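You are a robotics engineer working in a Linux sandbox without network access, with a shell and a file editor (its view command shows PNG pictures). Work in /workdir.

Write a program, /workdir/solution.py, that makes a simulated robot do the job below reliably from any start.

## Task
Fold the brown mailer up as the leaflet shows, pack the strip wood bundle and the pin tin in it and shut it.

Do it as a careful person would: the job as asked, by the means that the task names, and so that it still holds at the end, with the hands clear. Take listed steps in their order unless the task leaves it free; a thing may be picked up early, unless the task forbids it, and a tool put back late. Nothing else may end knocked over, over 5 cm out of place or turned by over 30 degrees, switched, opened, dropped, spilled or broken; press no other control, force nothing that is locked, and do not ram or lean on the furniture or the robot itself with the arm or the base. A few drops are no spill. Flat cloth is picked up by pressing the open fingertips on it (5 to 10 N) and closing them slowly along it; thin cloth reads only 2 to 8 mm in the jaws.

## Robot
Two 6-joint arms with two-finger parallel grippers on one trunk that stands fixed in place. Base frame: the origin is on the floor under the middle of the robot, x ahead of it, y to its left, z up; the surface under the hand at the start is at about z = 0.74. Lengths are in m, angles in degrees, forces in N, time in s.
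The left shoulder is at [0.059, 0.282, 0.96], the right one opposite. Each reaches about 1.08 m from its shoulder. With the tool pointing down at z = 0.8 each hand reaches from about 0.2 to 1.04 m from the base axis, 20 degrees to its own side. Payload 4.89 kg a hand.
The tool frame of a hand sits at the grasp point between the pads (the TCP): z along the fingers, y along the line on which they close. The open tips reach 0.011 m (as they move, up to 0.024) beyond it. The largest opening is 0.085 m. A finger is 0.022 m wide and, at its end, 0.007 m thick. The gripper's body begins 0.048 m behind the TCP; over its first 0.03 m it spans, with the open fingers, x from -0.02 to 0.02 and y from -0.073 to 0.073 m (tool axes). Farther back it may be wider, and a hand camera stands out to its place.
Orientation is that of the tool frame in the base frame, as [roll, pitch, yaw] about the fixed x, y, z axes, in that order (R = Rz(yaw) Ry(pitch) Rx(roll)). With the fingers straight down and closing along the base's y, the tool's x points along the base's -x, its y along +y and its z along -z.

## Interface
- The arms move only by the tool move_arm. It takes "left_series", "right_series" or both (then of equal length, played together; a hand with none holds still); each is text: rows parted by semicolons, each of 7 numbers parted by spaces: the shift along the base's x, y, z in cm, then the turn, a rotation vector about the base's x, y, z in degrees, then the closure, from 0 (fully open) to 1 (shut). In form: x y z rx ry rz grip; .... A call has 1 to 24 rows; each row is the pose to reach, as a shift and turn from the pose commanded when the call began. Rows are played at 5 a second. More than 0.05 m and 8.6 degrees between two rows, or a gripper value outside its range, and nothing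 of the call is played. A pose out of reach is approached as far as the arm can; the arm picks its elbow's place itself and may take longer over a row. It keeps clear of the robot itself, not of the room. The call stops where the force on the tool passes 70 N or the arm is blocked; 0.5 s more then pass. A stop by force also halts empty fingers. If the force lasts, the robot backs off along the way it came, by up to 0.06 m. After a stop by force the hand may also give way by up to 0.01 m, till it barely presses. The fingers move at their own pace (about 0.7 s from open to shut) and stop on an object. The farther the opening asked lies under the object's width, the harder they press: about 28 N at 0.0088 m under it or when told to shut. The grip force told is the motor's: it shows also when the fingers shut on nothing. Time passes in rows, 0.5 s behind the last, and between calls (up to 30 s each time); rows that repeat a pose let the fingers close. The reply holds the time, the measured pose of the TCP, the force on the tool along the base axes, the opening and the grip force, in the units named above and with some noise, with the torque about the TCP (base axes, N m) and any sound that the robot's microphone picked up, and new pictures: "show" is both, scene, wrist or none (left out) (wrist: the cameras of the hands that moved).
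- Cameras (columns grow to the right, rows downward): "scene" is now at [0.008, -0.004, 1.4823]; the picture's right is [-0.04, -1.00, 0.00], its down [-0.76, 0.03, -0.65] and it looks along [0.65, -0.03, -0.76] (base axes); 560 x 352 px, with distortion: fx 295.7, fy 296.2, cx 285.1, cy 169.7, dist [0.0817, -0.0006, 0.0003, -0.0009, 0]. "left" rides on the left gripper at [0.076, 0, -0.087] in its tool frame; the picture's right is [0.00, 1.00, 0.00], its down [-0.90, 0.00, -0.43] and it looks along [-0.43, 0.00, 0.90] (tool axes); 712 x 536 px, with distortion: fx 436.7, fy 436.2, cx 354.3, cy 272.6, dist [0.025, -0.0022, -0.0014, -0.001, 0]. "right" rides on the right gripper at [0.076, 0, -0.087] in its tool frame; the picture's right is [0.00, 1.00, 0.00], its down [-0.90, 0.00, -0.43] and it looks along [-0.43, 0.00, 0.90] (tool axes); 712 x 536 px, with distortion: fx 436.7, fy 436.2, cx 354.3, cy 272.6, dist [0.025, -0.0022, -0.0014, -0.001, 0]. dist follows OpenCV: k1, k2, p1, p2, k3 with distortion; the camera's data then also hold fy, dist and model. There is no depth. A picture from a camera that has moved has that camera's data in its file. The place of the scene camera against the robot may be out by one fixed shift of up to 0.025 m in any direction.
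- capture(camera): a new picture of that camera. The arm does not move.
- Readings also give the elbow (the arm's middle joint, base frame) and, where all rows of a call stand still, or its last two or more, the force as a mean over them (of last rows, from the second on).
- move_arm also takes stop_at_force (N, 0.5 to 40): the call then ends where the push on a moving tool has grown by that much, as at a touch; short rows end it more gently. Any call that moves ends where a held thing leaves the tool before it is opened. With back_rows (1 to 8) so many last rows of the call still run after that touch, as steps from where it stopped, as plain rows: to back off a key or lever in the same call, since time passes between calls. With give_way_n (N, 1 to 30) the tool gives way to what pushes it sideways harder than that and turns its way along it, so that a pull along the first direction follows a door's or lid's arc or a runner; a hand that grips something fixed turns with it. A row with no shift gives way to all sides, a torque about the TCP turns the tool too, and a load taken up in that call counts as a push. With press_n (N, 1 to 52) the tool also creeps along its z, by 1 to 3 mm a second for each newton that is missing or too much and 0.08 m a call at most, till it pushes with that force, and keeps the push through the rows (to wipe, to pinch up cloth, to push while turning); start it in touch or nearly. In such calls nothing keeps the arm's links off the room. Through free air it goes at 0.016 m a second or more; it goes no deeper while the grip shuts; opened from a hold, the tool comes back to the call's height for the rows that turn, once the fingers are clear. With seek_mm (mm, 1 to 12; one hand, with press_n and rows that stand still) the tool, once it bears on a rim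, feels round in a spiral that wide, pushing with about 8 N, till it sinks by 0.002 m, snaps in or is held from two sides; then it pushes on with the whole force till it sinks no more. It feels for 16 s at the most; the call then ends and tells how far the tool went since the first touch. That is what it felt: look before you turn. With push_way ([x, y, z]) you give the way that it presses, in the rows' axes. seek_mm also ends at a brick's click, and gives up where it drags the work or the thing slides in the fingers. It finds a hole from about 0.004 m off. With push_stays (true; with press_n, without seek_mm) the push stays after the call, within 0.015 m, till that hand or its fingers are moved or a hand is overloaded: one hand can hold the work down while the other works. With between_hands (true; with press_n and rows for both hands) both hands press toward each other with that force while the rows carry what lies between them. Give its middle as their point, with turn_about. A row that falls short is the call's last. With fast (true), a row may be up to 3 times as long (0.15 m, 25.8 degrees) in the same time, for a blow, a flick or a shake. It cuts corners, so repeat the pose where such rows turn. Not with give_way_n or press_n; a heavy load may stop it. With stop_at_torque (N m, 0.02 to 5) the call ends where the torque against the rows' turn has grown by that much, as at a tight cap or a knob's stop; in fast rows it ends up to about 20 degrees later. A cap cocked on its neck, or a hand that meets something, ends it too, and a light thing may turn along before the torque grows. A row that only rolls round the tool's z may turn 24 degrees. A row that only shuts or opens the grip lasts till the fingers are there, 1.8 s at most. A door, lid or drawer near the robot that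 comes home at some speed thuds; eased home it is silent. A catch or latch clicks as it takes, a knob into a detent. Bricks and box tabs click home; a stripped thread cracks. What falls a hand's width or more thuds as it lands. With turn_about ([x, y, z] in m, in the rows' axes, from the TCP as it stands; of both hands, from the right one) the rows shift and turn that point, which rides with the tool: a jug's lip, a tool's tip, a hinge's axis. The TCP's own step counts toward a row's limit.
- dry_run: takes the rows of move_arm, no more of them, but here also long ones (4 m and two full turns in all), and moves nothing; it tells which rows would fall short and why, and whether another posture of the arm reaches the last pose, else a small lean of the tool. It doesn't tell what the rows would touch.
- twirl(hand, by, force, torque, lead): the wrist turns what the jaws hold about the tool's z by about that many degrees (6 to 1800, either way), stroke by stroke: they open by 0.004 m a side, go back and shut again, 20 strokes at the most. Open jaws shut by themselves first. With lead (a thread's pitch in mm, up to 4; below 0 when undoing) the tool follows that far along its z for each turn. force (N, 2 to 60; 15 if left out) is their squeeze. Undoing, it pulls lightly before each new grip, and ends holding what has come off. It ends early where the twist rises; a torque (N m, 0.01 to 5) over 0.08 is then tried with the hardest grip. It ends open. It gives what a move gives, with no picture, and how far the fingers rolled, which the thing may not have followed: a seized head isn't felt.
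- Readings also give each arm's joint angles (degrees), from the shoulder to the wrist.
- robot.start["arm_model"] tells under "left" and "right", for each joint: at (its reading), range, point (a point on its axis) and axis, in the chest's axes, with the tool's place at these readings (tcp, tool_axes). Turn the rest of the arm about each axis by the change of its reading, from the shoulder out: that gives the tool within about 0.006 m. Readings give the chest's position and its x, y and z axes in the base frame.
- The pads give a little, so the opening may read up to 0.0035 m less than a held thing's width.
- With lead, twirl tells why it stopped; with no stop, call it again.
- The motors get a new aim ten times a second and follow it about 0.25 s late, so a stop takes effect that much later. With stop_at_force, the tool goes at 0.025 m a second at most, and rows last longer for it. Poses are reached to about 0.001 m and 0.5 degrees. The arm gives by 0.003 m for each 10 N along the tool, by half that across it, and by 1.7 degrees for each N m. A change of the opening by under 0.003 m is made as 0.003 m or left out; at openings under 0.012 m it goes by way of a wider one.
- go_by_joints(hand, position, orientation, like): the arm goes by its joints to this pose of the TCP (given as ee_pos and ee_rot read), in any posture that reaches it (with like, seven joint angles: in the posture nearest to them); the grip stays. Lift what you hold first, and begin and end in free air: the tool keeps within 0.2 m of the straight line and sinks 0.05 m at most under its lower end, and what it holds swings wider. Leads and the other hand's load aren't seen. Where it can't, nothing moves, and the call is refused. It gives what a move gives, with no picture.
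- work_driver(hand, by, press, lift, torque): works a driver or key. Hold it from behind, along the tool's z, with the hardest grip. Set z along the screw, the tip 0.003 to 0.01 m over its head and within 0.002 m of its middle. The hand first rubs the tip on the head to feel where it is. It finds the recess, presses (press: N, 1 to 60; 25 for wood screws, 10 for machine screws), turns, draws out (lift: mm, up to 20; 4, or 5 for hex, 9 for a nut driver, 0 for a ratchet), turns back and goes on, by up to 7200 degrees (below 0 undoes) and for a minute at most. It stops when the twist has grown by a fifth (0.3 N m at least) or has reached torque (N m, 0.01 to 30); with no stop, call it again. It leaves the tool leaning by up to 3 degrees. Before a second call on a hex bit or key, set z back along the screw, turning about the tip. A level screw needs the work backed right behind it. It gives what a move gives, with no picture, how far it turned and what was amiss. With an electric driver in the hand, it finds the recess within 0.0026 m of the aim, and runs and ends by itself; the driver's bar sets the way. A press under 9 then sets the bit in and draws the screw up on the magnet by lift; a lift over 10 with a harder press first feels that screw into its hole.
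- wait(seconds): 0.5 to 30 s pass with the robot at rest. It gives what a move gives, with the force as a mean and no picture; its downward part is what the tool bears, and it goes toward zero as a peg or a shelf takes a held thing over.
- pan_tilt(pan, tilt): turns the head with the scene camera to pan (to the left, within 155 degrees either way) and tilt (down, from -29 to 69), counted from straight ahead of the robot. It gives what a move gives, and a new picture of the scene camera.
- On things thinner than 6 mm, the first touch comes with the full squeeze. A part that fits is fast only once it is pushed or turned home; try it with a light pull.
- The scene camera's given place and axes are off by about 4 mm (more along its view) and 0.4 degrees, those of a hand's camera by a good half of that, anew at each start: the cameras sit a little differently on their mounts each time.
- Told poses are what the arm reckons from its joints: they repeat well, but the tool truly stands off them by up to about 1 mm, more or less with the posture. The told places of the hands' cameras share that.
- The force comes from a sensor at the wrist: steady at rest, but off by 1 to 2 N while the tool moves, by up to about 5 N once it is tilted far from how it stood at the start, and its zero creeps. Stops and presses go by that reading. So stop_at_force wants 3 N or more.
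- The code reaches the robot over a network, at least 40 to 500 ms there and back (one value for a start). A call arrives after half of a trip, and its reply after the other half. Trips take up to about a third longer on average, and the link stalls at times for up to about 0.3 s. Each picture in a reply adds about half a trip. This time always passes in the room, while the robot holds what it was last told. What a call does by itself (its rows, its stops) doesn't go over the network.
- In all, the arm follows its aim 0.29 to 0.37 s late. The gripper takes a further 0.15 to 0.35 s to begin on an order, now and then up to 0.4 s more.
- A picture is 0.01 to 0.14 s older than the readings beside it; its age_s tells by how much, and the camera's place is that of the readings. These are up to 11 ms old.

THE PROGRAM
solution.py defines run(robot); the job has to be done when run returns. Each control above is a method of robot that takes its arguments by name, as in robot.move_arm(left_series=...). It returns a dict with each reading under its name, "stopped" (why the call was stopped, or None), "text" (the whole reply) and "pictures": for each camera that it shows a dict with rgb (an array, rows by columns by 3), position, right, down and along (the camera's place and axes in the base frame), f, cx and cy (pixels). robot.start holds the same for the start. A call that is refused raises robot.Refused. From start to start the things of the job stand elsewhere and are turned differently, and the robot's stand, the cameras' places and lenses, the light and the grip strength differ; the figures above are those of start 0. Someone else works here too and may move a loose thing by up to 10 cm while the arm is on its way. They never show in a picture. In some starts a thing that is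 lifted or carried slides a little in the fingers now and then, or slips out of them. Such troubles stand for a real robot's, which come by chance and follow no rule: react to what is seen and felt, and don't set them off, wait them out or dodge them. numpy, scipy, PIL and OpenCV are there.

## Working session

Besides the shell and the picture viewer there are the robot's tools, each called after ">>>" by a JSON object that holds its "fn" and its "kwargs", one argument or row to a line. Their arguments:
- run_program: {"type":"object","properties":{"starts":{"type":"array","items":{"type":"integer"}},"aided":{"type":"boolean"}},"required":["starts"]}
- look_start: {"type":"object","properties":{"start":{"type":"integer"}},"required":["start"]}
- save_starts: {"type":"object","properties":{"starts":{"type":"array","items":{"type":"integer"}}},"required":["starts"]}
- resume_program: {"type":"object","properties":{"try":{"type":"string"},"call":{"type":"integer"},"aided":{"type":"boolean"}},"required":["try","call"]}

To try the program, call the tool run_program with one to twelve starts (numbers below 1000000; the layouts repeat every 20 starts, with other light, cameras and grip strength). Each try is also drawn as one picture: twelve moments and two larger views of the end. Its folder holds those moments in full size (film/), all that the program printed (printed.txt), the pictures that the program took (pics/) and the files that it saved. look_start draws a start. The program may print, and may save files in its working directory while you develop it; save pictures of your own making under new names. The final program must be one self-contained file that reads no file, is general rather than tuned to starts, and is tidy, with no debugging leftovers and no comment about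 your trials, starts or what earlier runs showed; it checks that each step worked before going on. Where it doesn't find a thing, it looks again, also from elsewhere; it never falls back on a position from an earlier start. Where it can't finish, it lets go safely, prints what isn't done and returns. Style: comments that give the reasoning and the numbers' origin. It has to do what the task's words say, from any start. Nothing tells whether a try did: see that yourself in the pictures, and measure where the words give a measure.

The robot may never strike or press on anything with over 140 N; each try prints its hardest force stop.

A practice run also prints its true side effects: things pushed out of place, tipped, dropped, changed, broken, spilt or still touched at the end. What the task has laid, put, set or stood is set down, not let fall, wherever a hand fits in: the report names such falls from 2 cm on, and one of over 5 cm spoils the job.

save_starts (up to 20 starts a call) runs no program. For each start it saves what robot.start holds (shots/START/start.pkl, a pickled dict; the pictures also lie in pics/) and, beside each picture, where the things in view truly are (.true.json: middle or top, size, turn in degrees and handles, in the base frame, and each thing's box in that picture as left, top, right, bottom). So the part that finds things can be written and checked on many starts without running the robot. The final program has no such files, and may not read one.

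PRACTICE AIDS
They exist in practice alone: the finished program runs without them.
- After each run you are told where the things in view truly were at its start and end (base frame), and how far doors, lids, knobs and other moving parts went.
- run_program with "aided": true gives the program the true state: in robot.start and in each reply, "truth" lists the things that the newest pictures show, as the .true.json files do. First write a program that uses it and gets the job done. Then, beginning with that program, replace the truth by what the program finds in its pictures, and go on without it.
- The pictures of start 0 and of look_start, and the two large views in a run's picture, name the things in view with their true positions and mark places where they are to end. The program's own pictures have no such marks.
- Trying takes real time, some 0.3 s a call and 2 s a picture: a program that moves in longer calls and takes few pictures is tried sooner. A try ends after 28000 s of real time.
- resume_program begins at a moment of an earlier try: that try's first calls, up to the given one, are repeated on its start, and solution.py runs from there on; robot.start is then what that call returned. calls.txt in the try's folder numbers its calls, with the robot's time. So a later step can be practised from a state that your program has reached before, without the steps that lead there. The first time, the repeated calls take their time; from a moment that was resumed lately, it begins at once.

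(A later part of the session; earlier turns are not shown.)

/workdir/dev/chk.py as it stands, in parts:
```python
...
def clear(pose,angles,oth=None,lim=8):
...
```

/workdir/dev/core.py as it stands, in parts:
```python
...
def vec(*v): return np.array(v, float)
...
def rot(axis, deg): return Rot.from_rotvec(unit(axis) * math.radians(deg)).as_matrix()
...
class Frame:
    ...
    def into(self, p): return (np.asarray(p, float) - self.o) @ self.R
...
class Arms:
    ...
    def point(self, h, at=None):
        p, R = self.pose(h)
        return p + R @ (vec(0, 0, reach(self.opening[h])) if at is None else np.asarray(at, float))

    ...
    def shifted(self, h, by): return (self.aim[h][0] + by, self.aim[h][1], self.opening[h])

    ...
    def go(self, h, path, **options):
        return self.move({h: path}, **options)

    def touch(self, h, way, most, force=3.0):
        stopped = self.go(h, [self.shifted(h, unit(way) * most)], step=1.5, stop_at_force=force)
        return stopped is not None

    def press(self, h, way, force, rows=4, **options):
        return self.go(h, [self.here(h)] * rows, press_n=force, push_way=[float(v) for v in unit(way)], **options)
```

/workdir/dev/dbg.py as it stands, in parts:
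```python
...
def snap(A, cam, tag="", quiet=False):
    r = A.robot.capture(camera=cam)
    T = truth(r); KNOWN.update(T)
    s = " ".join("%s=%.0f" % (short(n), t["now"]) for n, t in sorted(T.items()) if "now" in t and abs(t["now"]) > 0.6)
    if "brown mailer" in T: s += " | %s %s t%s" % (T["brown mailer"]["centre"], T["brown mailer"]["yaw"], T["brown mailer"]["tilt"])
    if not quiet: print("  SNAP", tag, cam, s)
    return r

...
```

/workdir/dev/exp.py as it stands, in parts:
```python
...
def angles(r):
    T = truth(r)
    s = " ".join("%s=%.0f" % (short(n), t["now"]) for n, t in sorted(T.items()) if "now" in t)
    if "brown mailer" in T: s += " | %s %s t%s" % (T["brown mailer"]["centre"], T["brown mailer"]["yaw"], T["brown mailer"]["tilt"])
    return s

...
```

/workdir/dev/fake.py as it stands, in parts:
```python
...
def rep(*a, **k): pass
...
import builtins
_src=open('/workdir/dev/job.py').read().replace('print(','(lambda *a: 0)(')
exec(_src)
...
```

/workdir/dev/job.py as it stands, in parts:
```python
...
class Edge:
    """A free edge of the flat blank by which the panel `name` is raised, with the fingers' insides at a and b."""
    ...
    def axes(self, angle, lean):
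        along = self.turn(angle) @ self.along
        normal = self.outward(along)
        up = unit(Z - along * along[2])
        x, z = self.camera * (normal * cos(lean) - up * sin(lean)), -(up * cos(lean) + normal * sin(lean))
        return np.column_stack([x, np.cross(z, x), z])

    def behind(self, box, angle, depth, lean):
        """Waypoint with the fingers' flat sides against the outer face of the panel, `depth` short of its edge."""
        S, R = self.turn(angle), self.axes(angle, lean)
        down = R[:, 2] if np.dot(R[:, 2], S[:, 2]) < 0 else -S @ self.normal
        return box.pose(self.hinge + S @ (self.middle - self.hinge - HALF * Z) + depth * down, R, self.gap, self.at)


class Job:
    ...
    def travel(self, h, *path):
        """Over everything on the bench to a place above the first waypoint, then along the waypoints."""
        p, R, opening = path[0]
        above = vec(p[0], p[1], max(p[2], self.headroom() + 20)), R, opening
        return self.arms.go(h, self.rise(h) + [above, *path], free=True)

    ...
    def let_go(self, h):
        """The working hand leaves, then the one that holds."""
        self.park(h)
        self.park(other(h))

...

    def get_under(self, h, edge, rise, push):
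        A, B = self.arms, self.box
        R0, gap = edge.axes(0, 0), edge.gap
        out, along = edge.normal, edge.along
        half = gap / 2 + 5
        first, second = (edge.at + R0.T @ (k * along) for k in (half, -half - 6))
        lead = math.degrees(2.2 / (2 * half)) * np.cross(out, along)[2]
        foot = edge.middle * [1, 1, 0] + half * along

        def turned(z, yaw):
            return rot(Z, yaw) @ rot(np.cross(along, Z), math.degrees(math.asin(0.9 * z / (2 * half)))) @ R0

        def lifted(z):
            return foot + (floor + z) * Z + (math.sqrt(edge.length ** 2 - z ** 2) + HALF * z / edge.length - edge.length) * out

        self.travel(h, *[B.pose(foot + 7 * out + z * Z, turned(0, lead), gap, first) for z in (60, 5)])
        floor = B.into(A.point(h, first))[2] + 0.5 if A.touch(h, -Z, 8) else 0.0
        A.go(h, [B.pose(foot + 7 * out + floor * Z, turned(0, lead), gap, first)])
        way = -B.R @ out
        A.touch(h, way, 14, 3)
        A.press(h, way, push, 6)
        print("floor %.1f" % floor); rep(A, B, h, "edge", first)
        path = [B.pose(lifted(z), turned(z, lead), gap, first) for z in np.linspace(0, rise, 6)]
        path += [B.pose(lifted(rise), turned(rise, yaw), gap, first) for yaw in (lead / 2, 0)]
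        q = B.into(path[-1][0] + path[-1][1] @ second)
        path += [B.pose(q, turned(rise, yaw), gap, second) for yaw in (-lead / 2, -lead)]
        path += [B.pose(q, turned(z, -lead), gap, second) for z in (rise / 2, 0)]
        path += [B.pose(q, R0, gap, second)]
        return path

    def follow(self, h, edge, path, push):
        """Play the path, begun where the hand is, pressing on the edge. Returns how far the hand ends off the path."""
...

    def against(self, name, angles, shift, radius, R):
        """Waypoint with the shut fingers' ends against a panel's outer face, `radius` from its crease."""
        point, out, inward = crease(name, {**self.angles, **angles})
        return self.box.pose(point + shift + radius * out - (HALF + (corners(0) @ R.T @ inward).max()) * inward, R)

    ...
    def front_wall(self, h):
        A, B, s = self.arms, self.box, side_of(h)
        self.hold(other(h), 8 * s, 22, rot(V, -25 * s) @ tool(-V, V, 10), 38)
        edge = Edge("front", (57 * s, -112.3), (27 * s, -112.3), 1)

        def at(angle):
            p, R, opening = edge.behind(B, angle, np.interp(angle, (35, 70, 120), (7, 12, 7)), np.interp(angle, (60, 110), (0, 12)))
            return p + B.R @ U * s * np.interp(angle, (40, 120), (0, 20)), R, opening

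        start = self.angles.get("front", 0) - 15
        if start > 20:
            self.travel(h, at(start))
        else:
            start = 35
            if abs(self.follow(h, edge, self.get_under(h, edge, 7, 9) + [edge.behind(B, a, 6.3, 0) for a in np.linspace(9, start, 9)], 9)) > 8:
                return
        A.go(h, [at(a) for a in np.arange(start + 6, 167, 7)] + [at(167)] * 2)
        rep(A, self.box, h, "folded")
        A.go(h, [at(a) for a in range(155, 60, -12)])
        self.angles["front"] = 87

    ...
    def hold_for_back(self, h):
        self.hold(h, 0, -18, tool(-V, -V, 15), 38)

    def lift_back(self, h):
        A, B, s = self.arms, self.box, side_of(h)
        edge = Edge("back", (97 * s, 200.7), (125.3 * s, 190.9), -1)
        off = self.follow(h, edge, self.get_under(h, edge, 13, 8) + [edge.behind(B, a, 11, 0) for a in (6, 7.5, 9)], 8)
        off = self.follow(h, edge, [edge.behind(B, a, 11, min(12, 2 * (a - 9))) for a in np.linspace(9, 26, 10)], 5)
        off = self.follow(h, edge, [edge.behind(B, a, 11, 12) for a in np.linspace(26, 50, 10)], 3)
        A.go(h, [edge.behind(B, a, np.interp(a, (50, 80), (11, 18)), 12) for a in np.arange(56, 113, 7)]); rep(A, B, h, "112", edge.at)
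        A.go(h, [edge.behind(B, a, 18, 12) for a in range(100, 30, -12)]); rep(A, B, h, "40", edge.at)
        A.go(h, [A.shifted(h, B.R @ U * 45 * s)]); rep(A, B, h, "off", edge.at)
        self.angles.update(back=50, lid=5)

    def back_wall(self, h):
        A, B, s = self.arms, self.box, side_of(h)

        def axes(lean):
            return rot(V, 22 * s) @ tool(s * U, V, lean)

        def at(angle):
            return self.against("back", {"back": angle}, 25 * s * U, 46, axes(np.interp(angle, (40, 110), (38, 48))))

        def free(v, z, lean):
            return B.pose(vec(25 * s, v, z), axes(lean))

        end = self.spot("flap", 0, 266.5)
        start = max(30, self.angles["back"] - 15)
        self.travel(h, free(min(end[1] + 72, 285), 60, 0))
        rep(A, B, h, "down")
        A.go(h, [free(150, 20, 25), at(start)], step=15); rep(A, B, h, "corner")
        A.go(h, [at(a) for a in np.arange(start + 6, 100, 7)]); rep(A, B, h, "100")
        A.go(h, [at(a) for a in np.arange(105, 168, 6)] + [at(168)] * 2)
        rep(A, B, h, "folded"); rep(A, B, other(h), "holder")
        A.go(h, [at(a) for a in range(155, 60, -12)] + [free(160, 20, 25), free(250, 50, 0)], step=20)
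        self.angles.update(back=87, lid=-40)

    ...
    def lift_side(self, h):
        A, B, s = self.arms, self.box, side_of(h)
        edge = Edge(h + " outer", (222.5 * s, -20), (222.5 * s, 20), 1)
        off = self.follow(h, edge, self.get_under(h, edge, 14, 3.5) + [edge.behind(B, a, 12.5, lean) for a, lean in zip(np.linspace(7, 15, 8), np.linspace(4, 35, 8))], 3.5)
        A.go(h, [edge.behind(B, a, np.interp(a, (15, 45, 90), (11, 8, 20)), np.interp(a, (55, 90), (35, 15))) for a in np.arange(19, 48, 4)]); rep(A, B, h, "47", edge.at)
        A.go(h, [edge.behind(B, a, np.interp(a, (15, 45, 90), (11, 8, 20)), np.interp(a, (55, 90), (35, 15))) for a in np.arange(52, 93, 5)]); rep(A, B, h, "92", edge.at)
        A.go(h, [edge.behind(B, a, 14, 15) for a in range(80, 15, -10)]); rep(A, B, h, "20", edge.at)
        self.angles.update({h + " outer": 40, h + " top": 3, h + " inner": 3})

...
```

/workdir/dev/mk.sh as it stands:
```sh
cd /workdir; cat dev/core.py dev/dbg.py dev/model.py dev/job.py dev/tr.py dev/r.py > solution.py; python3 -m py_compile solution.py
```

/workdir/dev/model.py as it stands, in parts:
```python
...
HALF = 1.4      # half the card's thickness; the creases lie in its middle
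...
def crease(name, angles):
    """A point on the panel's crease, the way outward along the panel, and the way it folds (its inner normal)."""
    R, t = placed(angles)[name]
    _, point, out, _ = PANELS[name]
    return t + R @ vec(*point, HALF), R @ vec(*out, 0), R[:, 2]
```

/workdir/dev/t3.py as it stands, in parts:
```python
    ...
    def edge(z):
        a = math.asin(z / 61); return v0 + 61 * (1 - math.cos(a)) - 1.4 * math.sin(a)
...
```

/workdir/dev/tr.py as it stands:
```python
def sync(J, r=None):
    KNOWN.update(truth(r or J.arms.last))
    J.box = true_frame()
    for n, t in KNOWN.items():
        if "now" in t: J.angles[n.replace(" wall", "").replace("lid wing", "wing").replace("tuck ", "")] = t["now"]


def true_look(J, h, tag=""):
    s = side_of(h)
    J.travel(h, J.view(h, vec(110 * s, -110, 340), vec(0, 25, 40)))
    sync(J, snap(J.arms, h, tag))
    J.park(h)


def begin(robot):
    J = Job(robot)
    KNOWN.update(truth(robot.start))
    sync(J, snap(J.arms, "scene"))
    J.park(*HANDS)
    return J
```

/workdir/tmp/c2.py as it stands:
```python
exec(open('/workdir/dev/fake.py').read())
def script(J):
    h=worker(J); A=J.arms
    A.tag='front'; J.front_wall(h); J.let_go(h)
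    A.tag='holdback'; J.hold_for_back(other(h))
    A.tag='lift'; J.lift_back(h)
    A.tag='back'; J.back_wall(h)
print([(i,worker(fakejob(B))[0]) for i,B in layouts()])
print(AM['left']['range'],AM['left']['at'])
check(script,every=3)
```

>>> {"fn": "resume_program", "kwargs": {
  "try": "016_start4",
  "call": 2,
  "aided": true
}}

```text
start 4: the program ran to its end; ended at 42 s after 20 calls; force stops 0; side effects: none; picture: runs/019_start4/film.png
truly, at the start (base frame, m): brown mailer middle [0.635, -0.137, 0.741], turned -92.0 degrees; strip wood bundle middle [0.724, 0.182, 0.749], turned 26.0 degrees; brown mailer inside top [0.639, -0.137, 0.743], turned -92.0 degrees; pin tin middle [0.698, -0.461, 0.749], turned -95.0 degrees; brown mailer left inner wall middle [0.643, 0.056, 0.741], turned to -0.0 degrees (shut 90.0, open 0.0); brown mailer left wall top middle [0.641, 0.023, 0.741], turned to -0.0 degrees (shut 90.0, open 0.0); brown mailer left outer wall middle [0.64, -0.011, 0.741], turned to -0.0 degrees (shut 90.0, open 0.0); brown mailer left back ear middle [0.72, -0.025, 0.741], turned to 0.0 degrees (shut 90.0, open 0.0); brown mailer left front ear middle [0.559, -0.019, 0.741], turned to -0.0 degrees (shut 90.0, open 0.0); brown mailer right inner wall middle [0.628, -0.33, 0.741], turned to -0.0 degrees (shut 90.0, open 0.0); brown mailer right wall top middle [0.63, -0.298, 0.741], turned to -0.0 degrees (shut 90.0, open 0.0); brown mailer right outer wall middle [0.631, -0.264, 0.741], turned to -0.0 degrees (shut 90.0, open 0.0); brown mailer left lid wing middle [0.802, -0.037, 0.741], turned to 0.0 degrees (shut 90.0, open 0.0); brown mailer right front ear middle [0.551, -0.249, 0.741], turned to -0.0 degrees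 (shut 90.0, open 0.0); brown mailer right back ear middle [0.712, -0.255, 0.741], turned to 0.0 degrees (shut 90.0, open 0.0); brown mailer back wall middle [0.718, -0.14, 0.741], turned to -0.0 degrees (shut 90.0, open 0.0)
truly, at the end (base frame, m): brown mailer middle [0.635, -0.137, 0.741], turned -92.0 degrees; strip wood bundle middle [0.724, 0.182, 0.749], turned 26.0 degrees; brown mailer inside top [0.639, -0.137, 0.743], turned -92.0 degrees; pin tin middle [0.698, -0.461, 0.749], turned -95.0 degrees; brown mailer right inner wall middle [0.628, -0.33, 0.742], turned to -0.0 degrees (shut 90.0, open 0.0); brown mailer left inner wall middle [0.643, 0.056, 0.741], turned to 0.0 degrees (shut 90.0, open 0.0); brown mailer right wall top middle [0.63, -0.298, 0.742], turned to -0.0 degrees (shut 90.0, open 0.0); brown mailer left wall top middle [0.641, 0.023, 0.741], turned to -0.0 degrees (shut 90.0, open 0.0); brown mailer left front ear middle [0.559, -0.019, 0.742], turned to -0.0 degrees (shut 90.0, open 0.0); brown mailer right outer wall middle [0.631, -0.264, 0.742], turned to 0.0 degrees (shut 90.0, open 0.0); brown mailer right front ear middle [0.551, -0.249, 0.742], turned to 0.0 degrees (shut 90.0, open 0.0); brown mailer left outer wall middle [0.64, -0.011, 0.741], turned to -0.0 degrees (shut 90.0, open 0.0); brown mailer right back ear middle [0.712, -0.255, 0.742], turned to 0.0 degrees (shut 90.0, open 0.0); brown mailer left back ear middle [0.72, -0.025, 0.742], turned to 0.0 degrees (shut 90.0, open 0.0); brown mailer right lid wing middle [0.794, -0.25, 0.741], turned to 0.0 degrees (shut 90.0, open 0.0); brown mailer front wall middle [0.554, -0.134, 0.742], turned to 0.0 degrees (shut 90.0, open 0.0)
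truly, parts that move: brown mailer left inner wall turns from 90 (shut) to 0 (open) degrees: -0 at the start, -0 to -0 on the way, 0 at the end; brown mailer left wall top turns from 90 (shut) to 0 (open) degrees: -0 at the start, -0 to -0 on the way, -0 at the end; brown mailer left outer wall turns from 90 (shut) to 0 (open) degrees: -0 at the start, -0 to -0 on the way, -0 at the end; brown mailer left back ear turns from 90 (shut) to 0 (open) degrees: 0 at the start, 0 to 0 on the way, 0 at the end; brown mailer left front ear turns from 90 (shut) to 0 (open) degrees: -0 at the start, -0 to -0 on the way, -0 at the end; brown mailer right inner wall turns from 90 (shut) to 0 (open) degrees: -0 at the start, -0 to -0 on the way, -0 at the end; brown mailer right wall top turns from 90 (shut) to 0 (open) degrees: -0 at the start, -0 to -0 on the way, -0 at the end; brown mailer right outer wall turns from 90 (shut) to 0 (open) degrees: -0 at the start, -0 to -0 on the way, 0 at the end
  SNAP  scene  | [0.635, -0.137, 0.741] -92.0 t0
still3 [-6.9  0.3 -0.2] t 3.1 [ 0.5 -0.2 -0.3]
along3 [-33.6   0.3  -0.2] t 3.1 [ 0.7 -0.2 -0.4]
against3 [32.2  0.6 -0.1] t 3.1 [0.1 0.1 0. ]
up3 [-5.4  0.6 50.6] t 3.2 [ 1.1  0.3 -0.8]
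still8 [-17.6  -0.1   0.1] t 3.1 [1.  0.3 0. ]
along8 [-53.2  -0.3  -0.4] t 3.1 [ 0.9  0.3 -0.7]
hold    r 39.7 -0.2 2.9 F 0.3 -1.2 7.0 
table 0 [0. 0. 0.] t 1.5 [-1.1 -0.4  7.2]
table -6 [ 0.   0.  -0.1] t 1.5 [-2.1 -1.  11.4]
table 6 [0.  0.  0.2] t 1.5 [ 0.4 -0.1  2.3]
```

```bash
cd /workdir
python3 - <<'EOF'
s=open('/workdir/dev/job.py').read()
a=s.index('    def get_under(self'); b=s.index('    def against(self')
new='''    def get_under(self, h, edge, rise, steps, push):
        A, B = self.arms, self.box
        R0, gap, out, along = edge.axes(0, 0), edge.gap, edge.normal, edge.along
        half = gap / 2 + 6.5
        lead = math.degrees(2.2 / (2 * half)) * np.cross(out, along)[2]
        most = math.degrees(math.asin(0.9 * rise / (2 * half)))

        def pose(q, roll, yaw, at):
            return B.pose(q, rot(Z, yaw * lead) @ rot(np.cross(along, Z), roll * most) @ R0, gap, at)

        def arc(z):
            return z * Z + (math.sqrt(edge.length ** 2 - z ** 2) + HALF * z / edge.length - edge.length) * out

        q, at = edge.middle * [1, 1, 0] + half * along, edge.at + R0.T @ (half * along)
        self.travel(h, *[pose(q + 7 * out + z * Z, 0, 1, at) for z in (60, 5)])
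        floor = B.into(A.point(h, at))[2] + 0.5 if A.touch(h, -Z, 8) else 0.0
        q = q + floor * Z
        A.go(h, [pose(q + 7 * out, 0, 1, at)])
        way = -B.R @ out
        if not A.touch(h, way, 14, 3):
            return None
        A.press(h, way, push, 6)
        print("floor %.1f" % floor); rep(A, B, h, "edge", at)
        q = q + out * np.dot(B.into(A.aim[h][0] + A.aim[h][1] @ at) - q, out)
        path, height, k = [], 0.0, 1
        for _ in range(steps):
            path += [pose(q + arc(height + t * rise) - arc(height), k * t, k, at) for t in np.linspace(0.2, 1, 5)]
            q, height = q + arc(height + rise) - arc(height), height + rise
            path += [pose(q, k, k * t, at) for t in (0.5, 0)]
            at = at + R0.T @ (2 * half * (Z * math.tan(math.radians(most)) - k * along))
            q, k = B.into(path[-1][0] + path[-1][1] @ at), -k
            path += [pose(q, -k * roll, k * yaw, at) for roll, yaw in ((1, 0.5), (1, 1), (0.67, 1), (0.33, 1), (0, 1))]
        A.go(h, path + [pose(q, 0, 0, at)] * 4, press_n=push, push_way=list(way))
        angle, depth = math.degrees(math.asin(height / edge.length)), edge.at[2] - at[2]
        offset = A.aim[h][0] - edge.behind(B, angle, depth, 0)[0] - 0.15 * push * way
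        rep(A, B, h, "walked", edge.at); print("   angle %.1f depth %.1f offset" % (angle, depth), (offset @ B.R).round(1))
        return angle, depth, offset

'''
s=s[:a]+new+s[b:]
a=s.index('        def at(angle):\n            p, R, opening = edge.behind(B, angle, np.interp(angle, (35, 70, 120)'); b=s.index('        rep(A, self.box, h, "folded")')
new='''        def at(angle, depth=7, offset=0):
            p, R, opening = edge.behind(B, angle, np.interp(angle, (10, 40, 70, 120), (depth, 7, 12, 7)), np.interp(angle, (60, 110), (0, 12)))
            return p + offset * np.interp(angle, (50, 100), (1, 0)) + B.R @ U * s * np.interp(angle, (40, 120), (0, 20)), R, opening

        start, *grip = self.angles.get("front", 0) - 15,
        if start > 20:
            self.travel(h, at(start))
        else:
            start, *grip = self.get_under(h, edge, 6, 2, 9)
        A.go(h, [at(a, *grip) for a in np.arange(start + 4, 40, 4)]); rep(A, B, h, "40")
        A.go(h, [at(a, *grip) for a in np.arange(43, 167, 7)] + [at(167)] * 2)
'''
s=s[:a]+new+s[b:]
a=s.index('        off = self.follow(h, edge, self.get_under(h, edge, 13, 8)'); b=s.index('        A.go(h, [A.shifted(h, B.R @ U * 45 * s)])')
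new='''        start, depth, offset = self.get_under(h, edge, 11, 2, 8)

        def at(angle):
            p, R, opening = edge.behind(B, angle, np.interp(angle, (start, 40, 80), (depth, 13, 18)), np.interp(angle, (start, 20), (0, 10)))
            return p + offset * np.interp(angle, (50, 100), (1, 0)), R, opening

        A.go(h, [at(a) for a in np.arange(start + 2, 21, 2)]); rep(A, B, h, "20", edge.at)
        A.go(h, [at(a) for a in np.arange(23, 45, 3)]); rep(A, B, h, "44", edge.at)
        A.go(h, [at(a) for a in np.arange(49, 113, 7)]); rep(A, B, h, "112", edge.at)
        A.go(h, [at(a) for a in range(100, 30, -12)]); rep(A, B, h, "40", edge.at)
'''
s=s[:a]+new+s[b:]
a=s.index('        off = self.follow(h, edge, self.get_under(h, edge, 14, 3.5)'); b=s.index('        self.angles.update({h + " outer": 40')
new='''        start, depth, offset = self.get_under(h, edge, 11, 2, 5)

        def at(angle):
            p, R, opening = edge.behind(B, angle, np.interp(angle, (start, 40, 80), (depth, 12, 20)), np.interp(angle, (start, 18, 55, 90), (0, 30, 30, 15)))
            return p + offset * np.interp(angle, (50, 100), (1, 0)), R, opening

        A.go(h, [at(a) for a in np.arange(start + 2, 21, 2)]); rep(A, B, h, "20", edge.at)
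        A.go(h, [at(a) for a in np.arange(23, 45, 3)]); rep(A, B, h, "44", edge.at)
        A.go(h, [at(a) for a in np.arange(50, 93, 6)]); rep(A, B, h, "92", edge.at)
        A.go(h, [at(a) for a in range(80, 15, -10)]); rep(A, B, h, "20", edge.at)
'''
s=s[:a]+new+s[b:]
open('/workdir/dev/job.py','w').write(s)
EOF
sh dev/mk.sh; cat > dev/r.py <<'EOF'

def run(robot):
    global WATCH
    J = Job(robot); A = J.arms
    sync(J, snap(A, "scene")); B = J.box
    A.opening["left"] = 0
    WATCH = ("back", "lid", "flap")
    J.lift_back("right"); sync(J)
    if J.angles["back"] > 30:
        J.back_wall("right")
    J.let_go("right")
    true_look(J, "right")
EOF
sh dev/mk.sh;  python3 tmp/c2.py | tail -5
```

```text
park         elbow 85@0,85@1,85@2 limit 80@12 sing 90@0 low 382@3 arms 454@0
front        elbow 51@8,53@10,60@2 limit 52@8 sing 63@14 low 106@19 arms 35@10
holdback     elbow 77@4,79@17,84@2 limit 62@4 sing 80@14 low 116@19 arms 249@4
lift         elbow 57@4,59@10,59@5 limit 54@4 sing 69@6 low 116@1 arms 99@6
back         elbow 40@4,49@5,58@2 limit 46@4 sing 42@10 low 73@12 arms 90@7
```

>>> {"fn": "resume_program", "kwargs": {
  "try": "016_start4",
  "call": 22,
  "aided": true
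}}

```text
start 4: the program ran to its end; ended at 111 s after 23 calls; force stops 0; side effects: none; picture: runs/020_start4/film.png
truly, at the start (base frame, m): brown mailer middle [0.635, -0.137, 0.741], turned -92.0 degrees; strip wood bundle middle [0.724, 0.182, 0.749], turned 26.0 degrees; brown mailer inside top [0.639, -0.137, 0.743], turned -92.0 degrees; pin tin middle [0.698, -0.461, 0.749], turned -95.0 degrees; brown mailer left inner wall middle [0.643, 0.056, 0.741], turned to -0.0 degrees (shut 90.0, open 0.0); brown mailer left wall top middle [0.641, 0.023, 0.741], turned to -0.0 degrees (shut 90.0, open 0.0); brown mailer left outer wall middle [0.64, -0.011, 0.741], turned to -0.0 degrees (shut 90.0, open 0.0); brown mailer left back ear middle [0.72, -0.025, 0.741], turned to 0.0 degrees (shut 90.0, open 0.0); brown mailer left front ear middle [0.559, -0.019, 0.741], turned to -0.0 degrees (shut 90.0, open 0.0); brown mailer right inner wall middle [0.628, -0.33, 0.741], turned to -0.0 degrees (shut 90.0, open 0.0); brown mailer right wall top middle [0.63, -0.298, 0.741], turned to -0.0 degrees (shut 90.0, open 0.0); brown mailer right outer wall middle [0.631, -0.264, 0.741], turned to -0.0 degrees (shut 90.0, open 0.0); brown mailer left lid wing middle [0.802, -0.037, 0.741], turned to 0.0 degrees (shut 90.0, open 0.0); brown mailer right front ear middle [0.551, -0.249, 0.741], turned to -0.0 degrees (shut 90.0, open 0.0); brown mailer right back ear middle [0.712, -0.255, 0.741], turned to 0.0 degrees (shut 90.0, open 0.0); brown mailer back wall middle [0.718, -0.14, 0.741], turned to -0.0 degrees (shut 90.0, open 0.0)
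truly, at the end (base frame, m): brown mailer middle [0.638, -0.137, 0.741], turned -91.0 degrees; strip wood bundle middle [0.724, 0.182, 0.749], turned 26.0 degrees; brown mailer inside top [0.642, -0.137, 0.743], turned -91.0 degrees; pin tin middle [0.698, -0.461, 0.749], turned -95.0 degrees; brown mailer left inner wall middle [0.641, 0.056, 0.742], turned to -0.0 degrees (shut 90.0, open 0.0); brown mailer left front ear middle [0.571, -0.025, 0.768], turned to -33.2 degrees (shut 90.0, open 0.0); brown mailer left wall top middle [0.64, 0.023, 0.742], turned to -0.0 degrees (shut 90.0, open 0.0); brown mailer right inner wall middle [0.635, -0.331, 0.742], turned to -0.0 degrees (shut 90.0, open 0.0); brown mailer left lid wing middle [0.747, -0.032, 0.834], turned to 0.0 degrees (shut 90.0, open 0.0); brown mailer right front ear middle [0.568, -0.248, 0.768], turned to -33.2 degrees (shut 90.0, open 0.0); brown mailer right wall top middle [0.636, -0.298, 0.742], turned to -0.0 degrees (shut 90.0, open 0.0); brown mailer left outer wall middle [0.64, -0.011, 0.742], turned to 0.0 degrees (shut 90.0, open 0.0); brown mailer right lid wing middle [0.744, -0.246, 0.835], turned to 1.2 degrees (shut 90.0, open 0.0); brown mailer left back ear middle [0.706, -0.024, 0.767], turned to -14.0 degrees (shut 90.0, open 0.0); brown mailer right outer wall middle [0.636, -0.264, 0.742], turned to 0.0 degrees (shut 90.0, open 0.0); brown mailer right back ear middle [0.703, -0.253, 0.767], turned to -14.0 degrees (shut 90.0, open 0.0)
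truly, parts that move: brown mailer left inner wall turns from 90 (shut) to 0 (open) degrees: -0 at the start, -0 to -0 on the way, -0 at the end; brown mailer left wall top turns from 90 (shut) to 0 (open) degrees: -0 at the start, -0 to -0 on the way, -0 at the end; brown mailer left outer wall turns from 90 (shut) to 0 (open) degrees: -0 at the start, -0 to -0 on the way, 0 at the end; brown mailer left back ear turns from 90 (shut) to 0 (open) degrees: 0 at the start, -30.5 to 0.1 on the way, -14 at the end; brown mailer left front ear turns from 90 (shut) to 0 (open) degrees: -0 at the start, -33.2 to -0 on the way, -33.2 at the end; brown mailer right inner wall turns from 90 (shut) to 0 (open) degrees: -0 at the start, -0 to -0 on the way, -0 at the end; brown mailer right wall top turns from 90 (shut) to 0 (open) degrees: -0 at the start, -0 to -0 on the way, -0 at the end; brown mailer right outer wall turns from 90 (shut) to 0 (open) degrees: -0 at the start, -0 to -0 on the way, 0 at the end
  SNAP  scene FW=80 LFE=-33 RFE=-33 | [0.638, -0.137, 0.741] -91.0 t0
floor 0.6
edge    r 90.7 203.5 0.9 F 1.1 7.3 -1.0 
walked  r 111.9 195.6 3.2 F 4.6 7.4 -0.7 BW=3 LID=3 RLW=-3
   angle 8.3 depth 20.3 offset [-0.2  1.1  1.8]
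20      r 110.0 187.9 36.5 F 4.4 10.0 0.7 BW=12 LID=11 RLW=-1
44      r 107.7 155.9 90.7 F 1.6 4.9 0.5 BW=35 LID=14 RLW=3
112     r 109.2 6.5 123.7 F 14.3 3.4 6.9 BW=114 LID=-7 RLW=13 TF=-46
40      r 109.0 161.2 83.5 F 3.2 0.9 0.3 BW=48 RLW=1 TF=-17
off     r 152.3 161.1 81.9 F -1.3 1.1 -0.3 BW=48 RLW=1 TF=-17
down    r 23.9 276.9 59.8 F -0.8 -0.2 0.1 BW=48 RLW=1 TF=-17
corner  r 24.7 99.3 11.9 F -2.1 3.7 -1.2 BW=66 RLW=1 TF=-17
100     r 24.5 53.2 47.5 F -1.6 6.3 -2.3 BW=94 LID=1 RLW=1 TF=-17
folded  r 24.7 16.3 28.5 F -3.1 24.5 20.7 BW=148 LBE=-30 LID=-62 RBE=-30 RLW=1 TF=-17
holder  l 0.9 -17.5 5.6 F -5.1 -8.1 38.3 BW=148 LBE=-30 LID=-62 RBE=-30 RLW=1 TF=-17
  SNAP  right BW=70 FW=80 LFE=-33 LID=-24 RBE=-14 RFE=-33 RLW=1 TF=-17 | [0.638, -0.137, 0.741] -91.0 t0
```

```bash
cd /workdir && cat > tmp/c3.py <<'EOF'
exec(open('/workdir/dev/fake.py').read())
edge = Edge("back", (97, 200.7), (125.3, 190.9), -1)
for a in (20,40,50,60,70,80,90,100,112):
    for sh,roll in ((0,0),(8,14)):
        p,R,o=edge.behind(O,a,np.interp(a,(8,40,80),(20,13,18 if sh==0 else 14)),10)
        c=p+R@edge.at
        S=rot(V,roll); p=c+S@(p-c)+sh*U
        print(a,sh,clear((p,S@R,o),{'back':a-3,'lid':5,'front':80},lim=12))
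EOF
python3 tmp/c3.py; python3 - <<'EOF'
from PIL import Image
import glob
print(sorted(glob.glob('/workdir/runs/020_start4/film/*')))
EOF
```

```text
20 0 lid:tip11,fing-0 | flap:fing6 | right wing:tip10,fing-1
20 8 lid:fing10 | right wing:tip6,fing2
40 0 lid:tip6,fing-0 | flap:fing6,link11 | right wing:tip5,fing-1
40 8 lid:fing9 | right wing:tip2,fing1
50 0 lid:tip6,fing-0 | flap:fing6,link8 | right wing:tip4,fing-1
50 8 lid:fing9 | right wing:tip1,fing1
60 0 lid:tip4,fing0 | flap:fing6,link6 | right wing:tip3,fing-1
60 8 lid:tip11,fing9 | right wing:tip1,fing0
70 0 lid:tip3,fing0 | flap:fing6,link5 | right wing:tip1,fing-1
70 8 lid:tip11,fing8 | right wing:tip0,fing-0
80 0 lid:tip-0,fing-0 | flap:fing6,link4 | right wing:tip-1,fing-1
80 8 lid:tip11,fing8 | right wing:tip-1,fing-1
90 0 lid:tip-0,fing0 | flap:fing8,link8 | right wing:tip-1,fing-0
90 8 lid:tip11,fing9 | right wing:tip-1,fing-0
100 0 lid:tip-0,fing1 | flap:fing10 | right wing:tip-1,fing1
100 8 lid:tip11,fing9 | right wing:tip-1,fing-0
112 0 lid:tip-0,fing2 | right wing:tip-1,fing2
112 8 lid:tip11,fing10 | right wing:tip-2,fing-0
['/workdir/runs/020_start4/film/00_50s.png', '/workdir/runs/020_start4/film/01_51s.png', '/workdir/runs/020_start4/film/02_57s.png', '/workdir/runs/020_start4/film/03_68s.png', '/workdir/runs/020_start4/film/04_74s.png', '/workdir/runs/020_start4/film/05_80s.png', '/workdir/runs/020_start4/film/06_80s.png', '/workdir/runs/020_start4/film/07_88s.png', '/workdir/runs/020_start4/film/08_94s.png', '/workdir/runs/020_start4/film/09_102s.png', '/workdir/runs/020_start4/film/10_109s.png', '/workdir/runs/020_start4/film/11_111s.png']
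```

View /workdir/runs/020_start4/film.png

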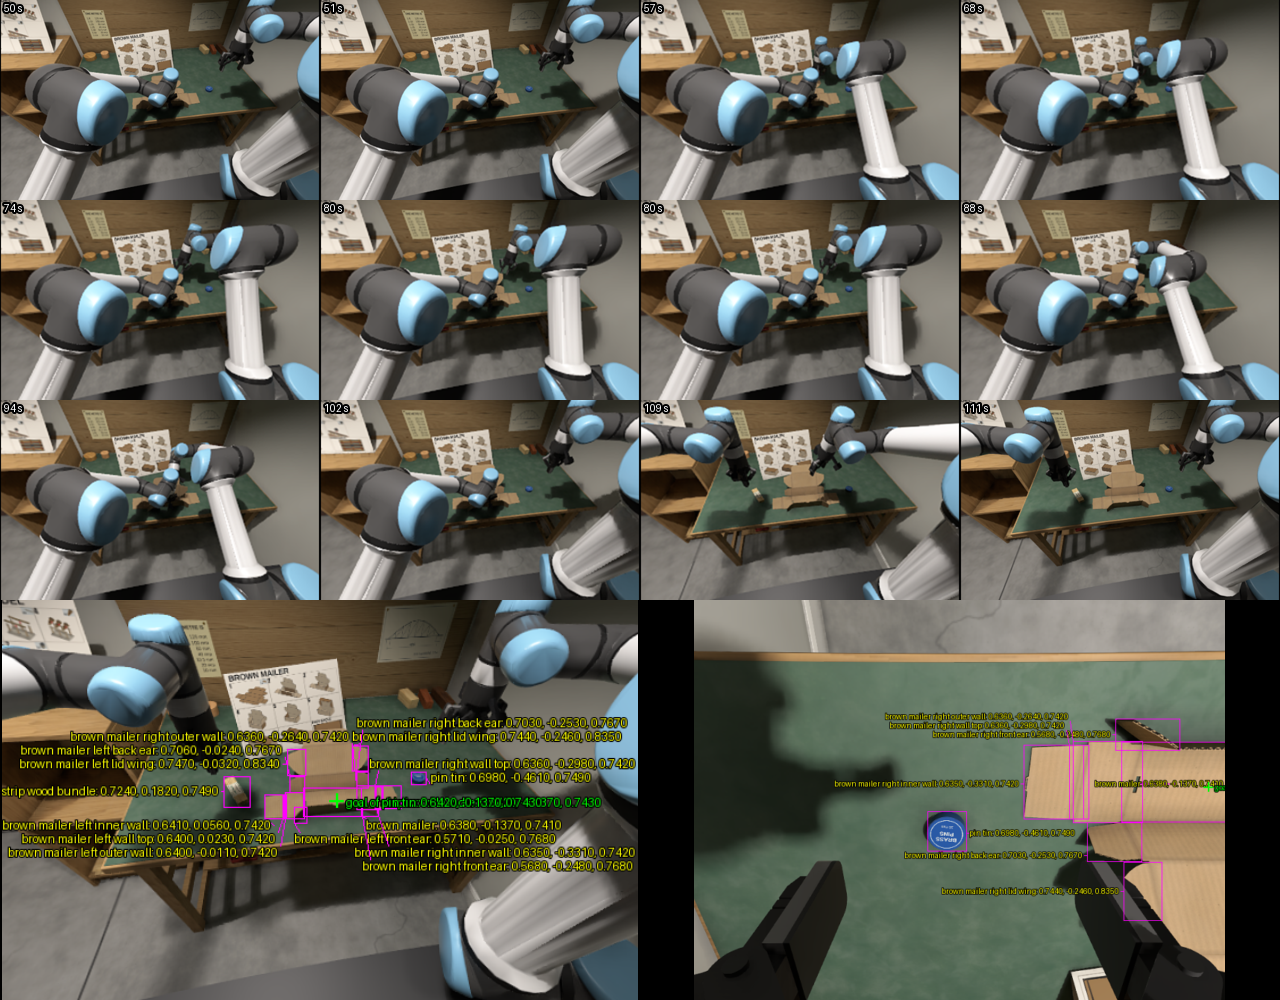

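```bash
cd /workdir && python3 - <<'EOF'
s=open('/workdir/dev/job.py').read()
s=s.replace('edge = Edge("back", (97 * s, 200.7), (125.3 * s, 190.9), -1)','edge = Edge("back", (100 * s, 199.6), (126.5 * s, 190.5), -1)')
a=s.index('            p, R, opening = edge.behind(B, angle, np.interp(angle, (start, 40, 80), (depth, 13, 18))'); b=s.index('        A.go(h, [at(a) for a in np.arange(start + 2, 21, 2)]); rep(A, B, h, "20", edge.at)')
s=s[:a]+'''            p, R, opening = edge.behind(B, angle, depth + np.interp(angle, (12, 40, 80), (0, -4, 0)), 0)
            k = np.interp(angle, (32, 58), (0, 1))
            S = rot(B.R @ V, 14 * k * s)
            return p + (R - S @ R) @ edge.at + offset * np.interp(angle, (50, 100), (1, 0)) + B.R @ vec(7 * k * s, 0, -3 * k), S @ R, opening

'''+s[b:]
s=s.replace("- 0.15 * push * way","- 0.22 * push * way")
s=s.replace('25 * s * U, 46, axes(np.interp(angle, (40, 110), (38, 48))))','25 * s * U, 51, axes(np.interp(angle, (40, 110), (38, 46))))')
s=s.replace('''        A.go(h, [at(a) for a in np.arange(105, 168, 6)] + [at(168)] * 2)
''','''        A.go(h, [at(a) for a in np.arange(105, 168, 6)] + [at(168)]); rep(A, B, h, "168")
        A.press(h, B.R @ crease("back", {"back": 160})[2], 32, 8)
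''')
s=s.replace('''[at(167)] * 2)
''','''[at(167)]); rep(A, B, h, "167")
        A.press(h, B.R @ crease("front", {"front": 160})[2], 28, 6)
''')
open('/workdir/dev/job.py','w').write(s)
EOF
cat > dev/r.py <<'EOF'

def run(robot):
    global WATCH
    J = begin(robot)
    WATCH = ("front",)
    J.front_wall("right"); J.let_go("right"); sync(J)
    WATCH = ("back", "lid", "flap")
    J.hold_for_back("left")
    J.lift_back("right"); sync(J)
    if J.angles["back"] > 30:
        J.back_wall("right")
    J.let_go("right")
    true_look(J, "right")
EOF
sh dev/mk.sh;  python3 tmp/c2.py | tail -5
```

```text
park         elbow 85@0,85@1,85@2 limit 80@12 sing 90@0 low 382@3 arms 454@0
front        elbow 51@8,51@10,59@2 limit 52@8 sing 63@14 low 106@19 arms 38@0
holdback     elbow 78@4,79@17,84@2 limit 62@4 sing 80@14 low 116@18 arms 251@15
lift         elbow 57@4,58@10,59@5 limit 54@4 sing 57@14 low 116@12 arms 117@12
back         elbow 40@4,49@5,58@2 limit 45@4 sing 43@10 low 77@9 arms 82@15
```

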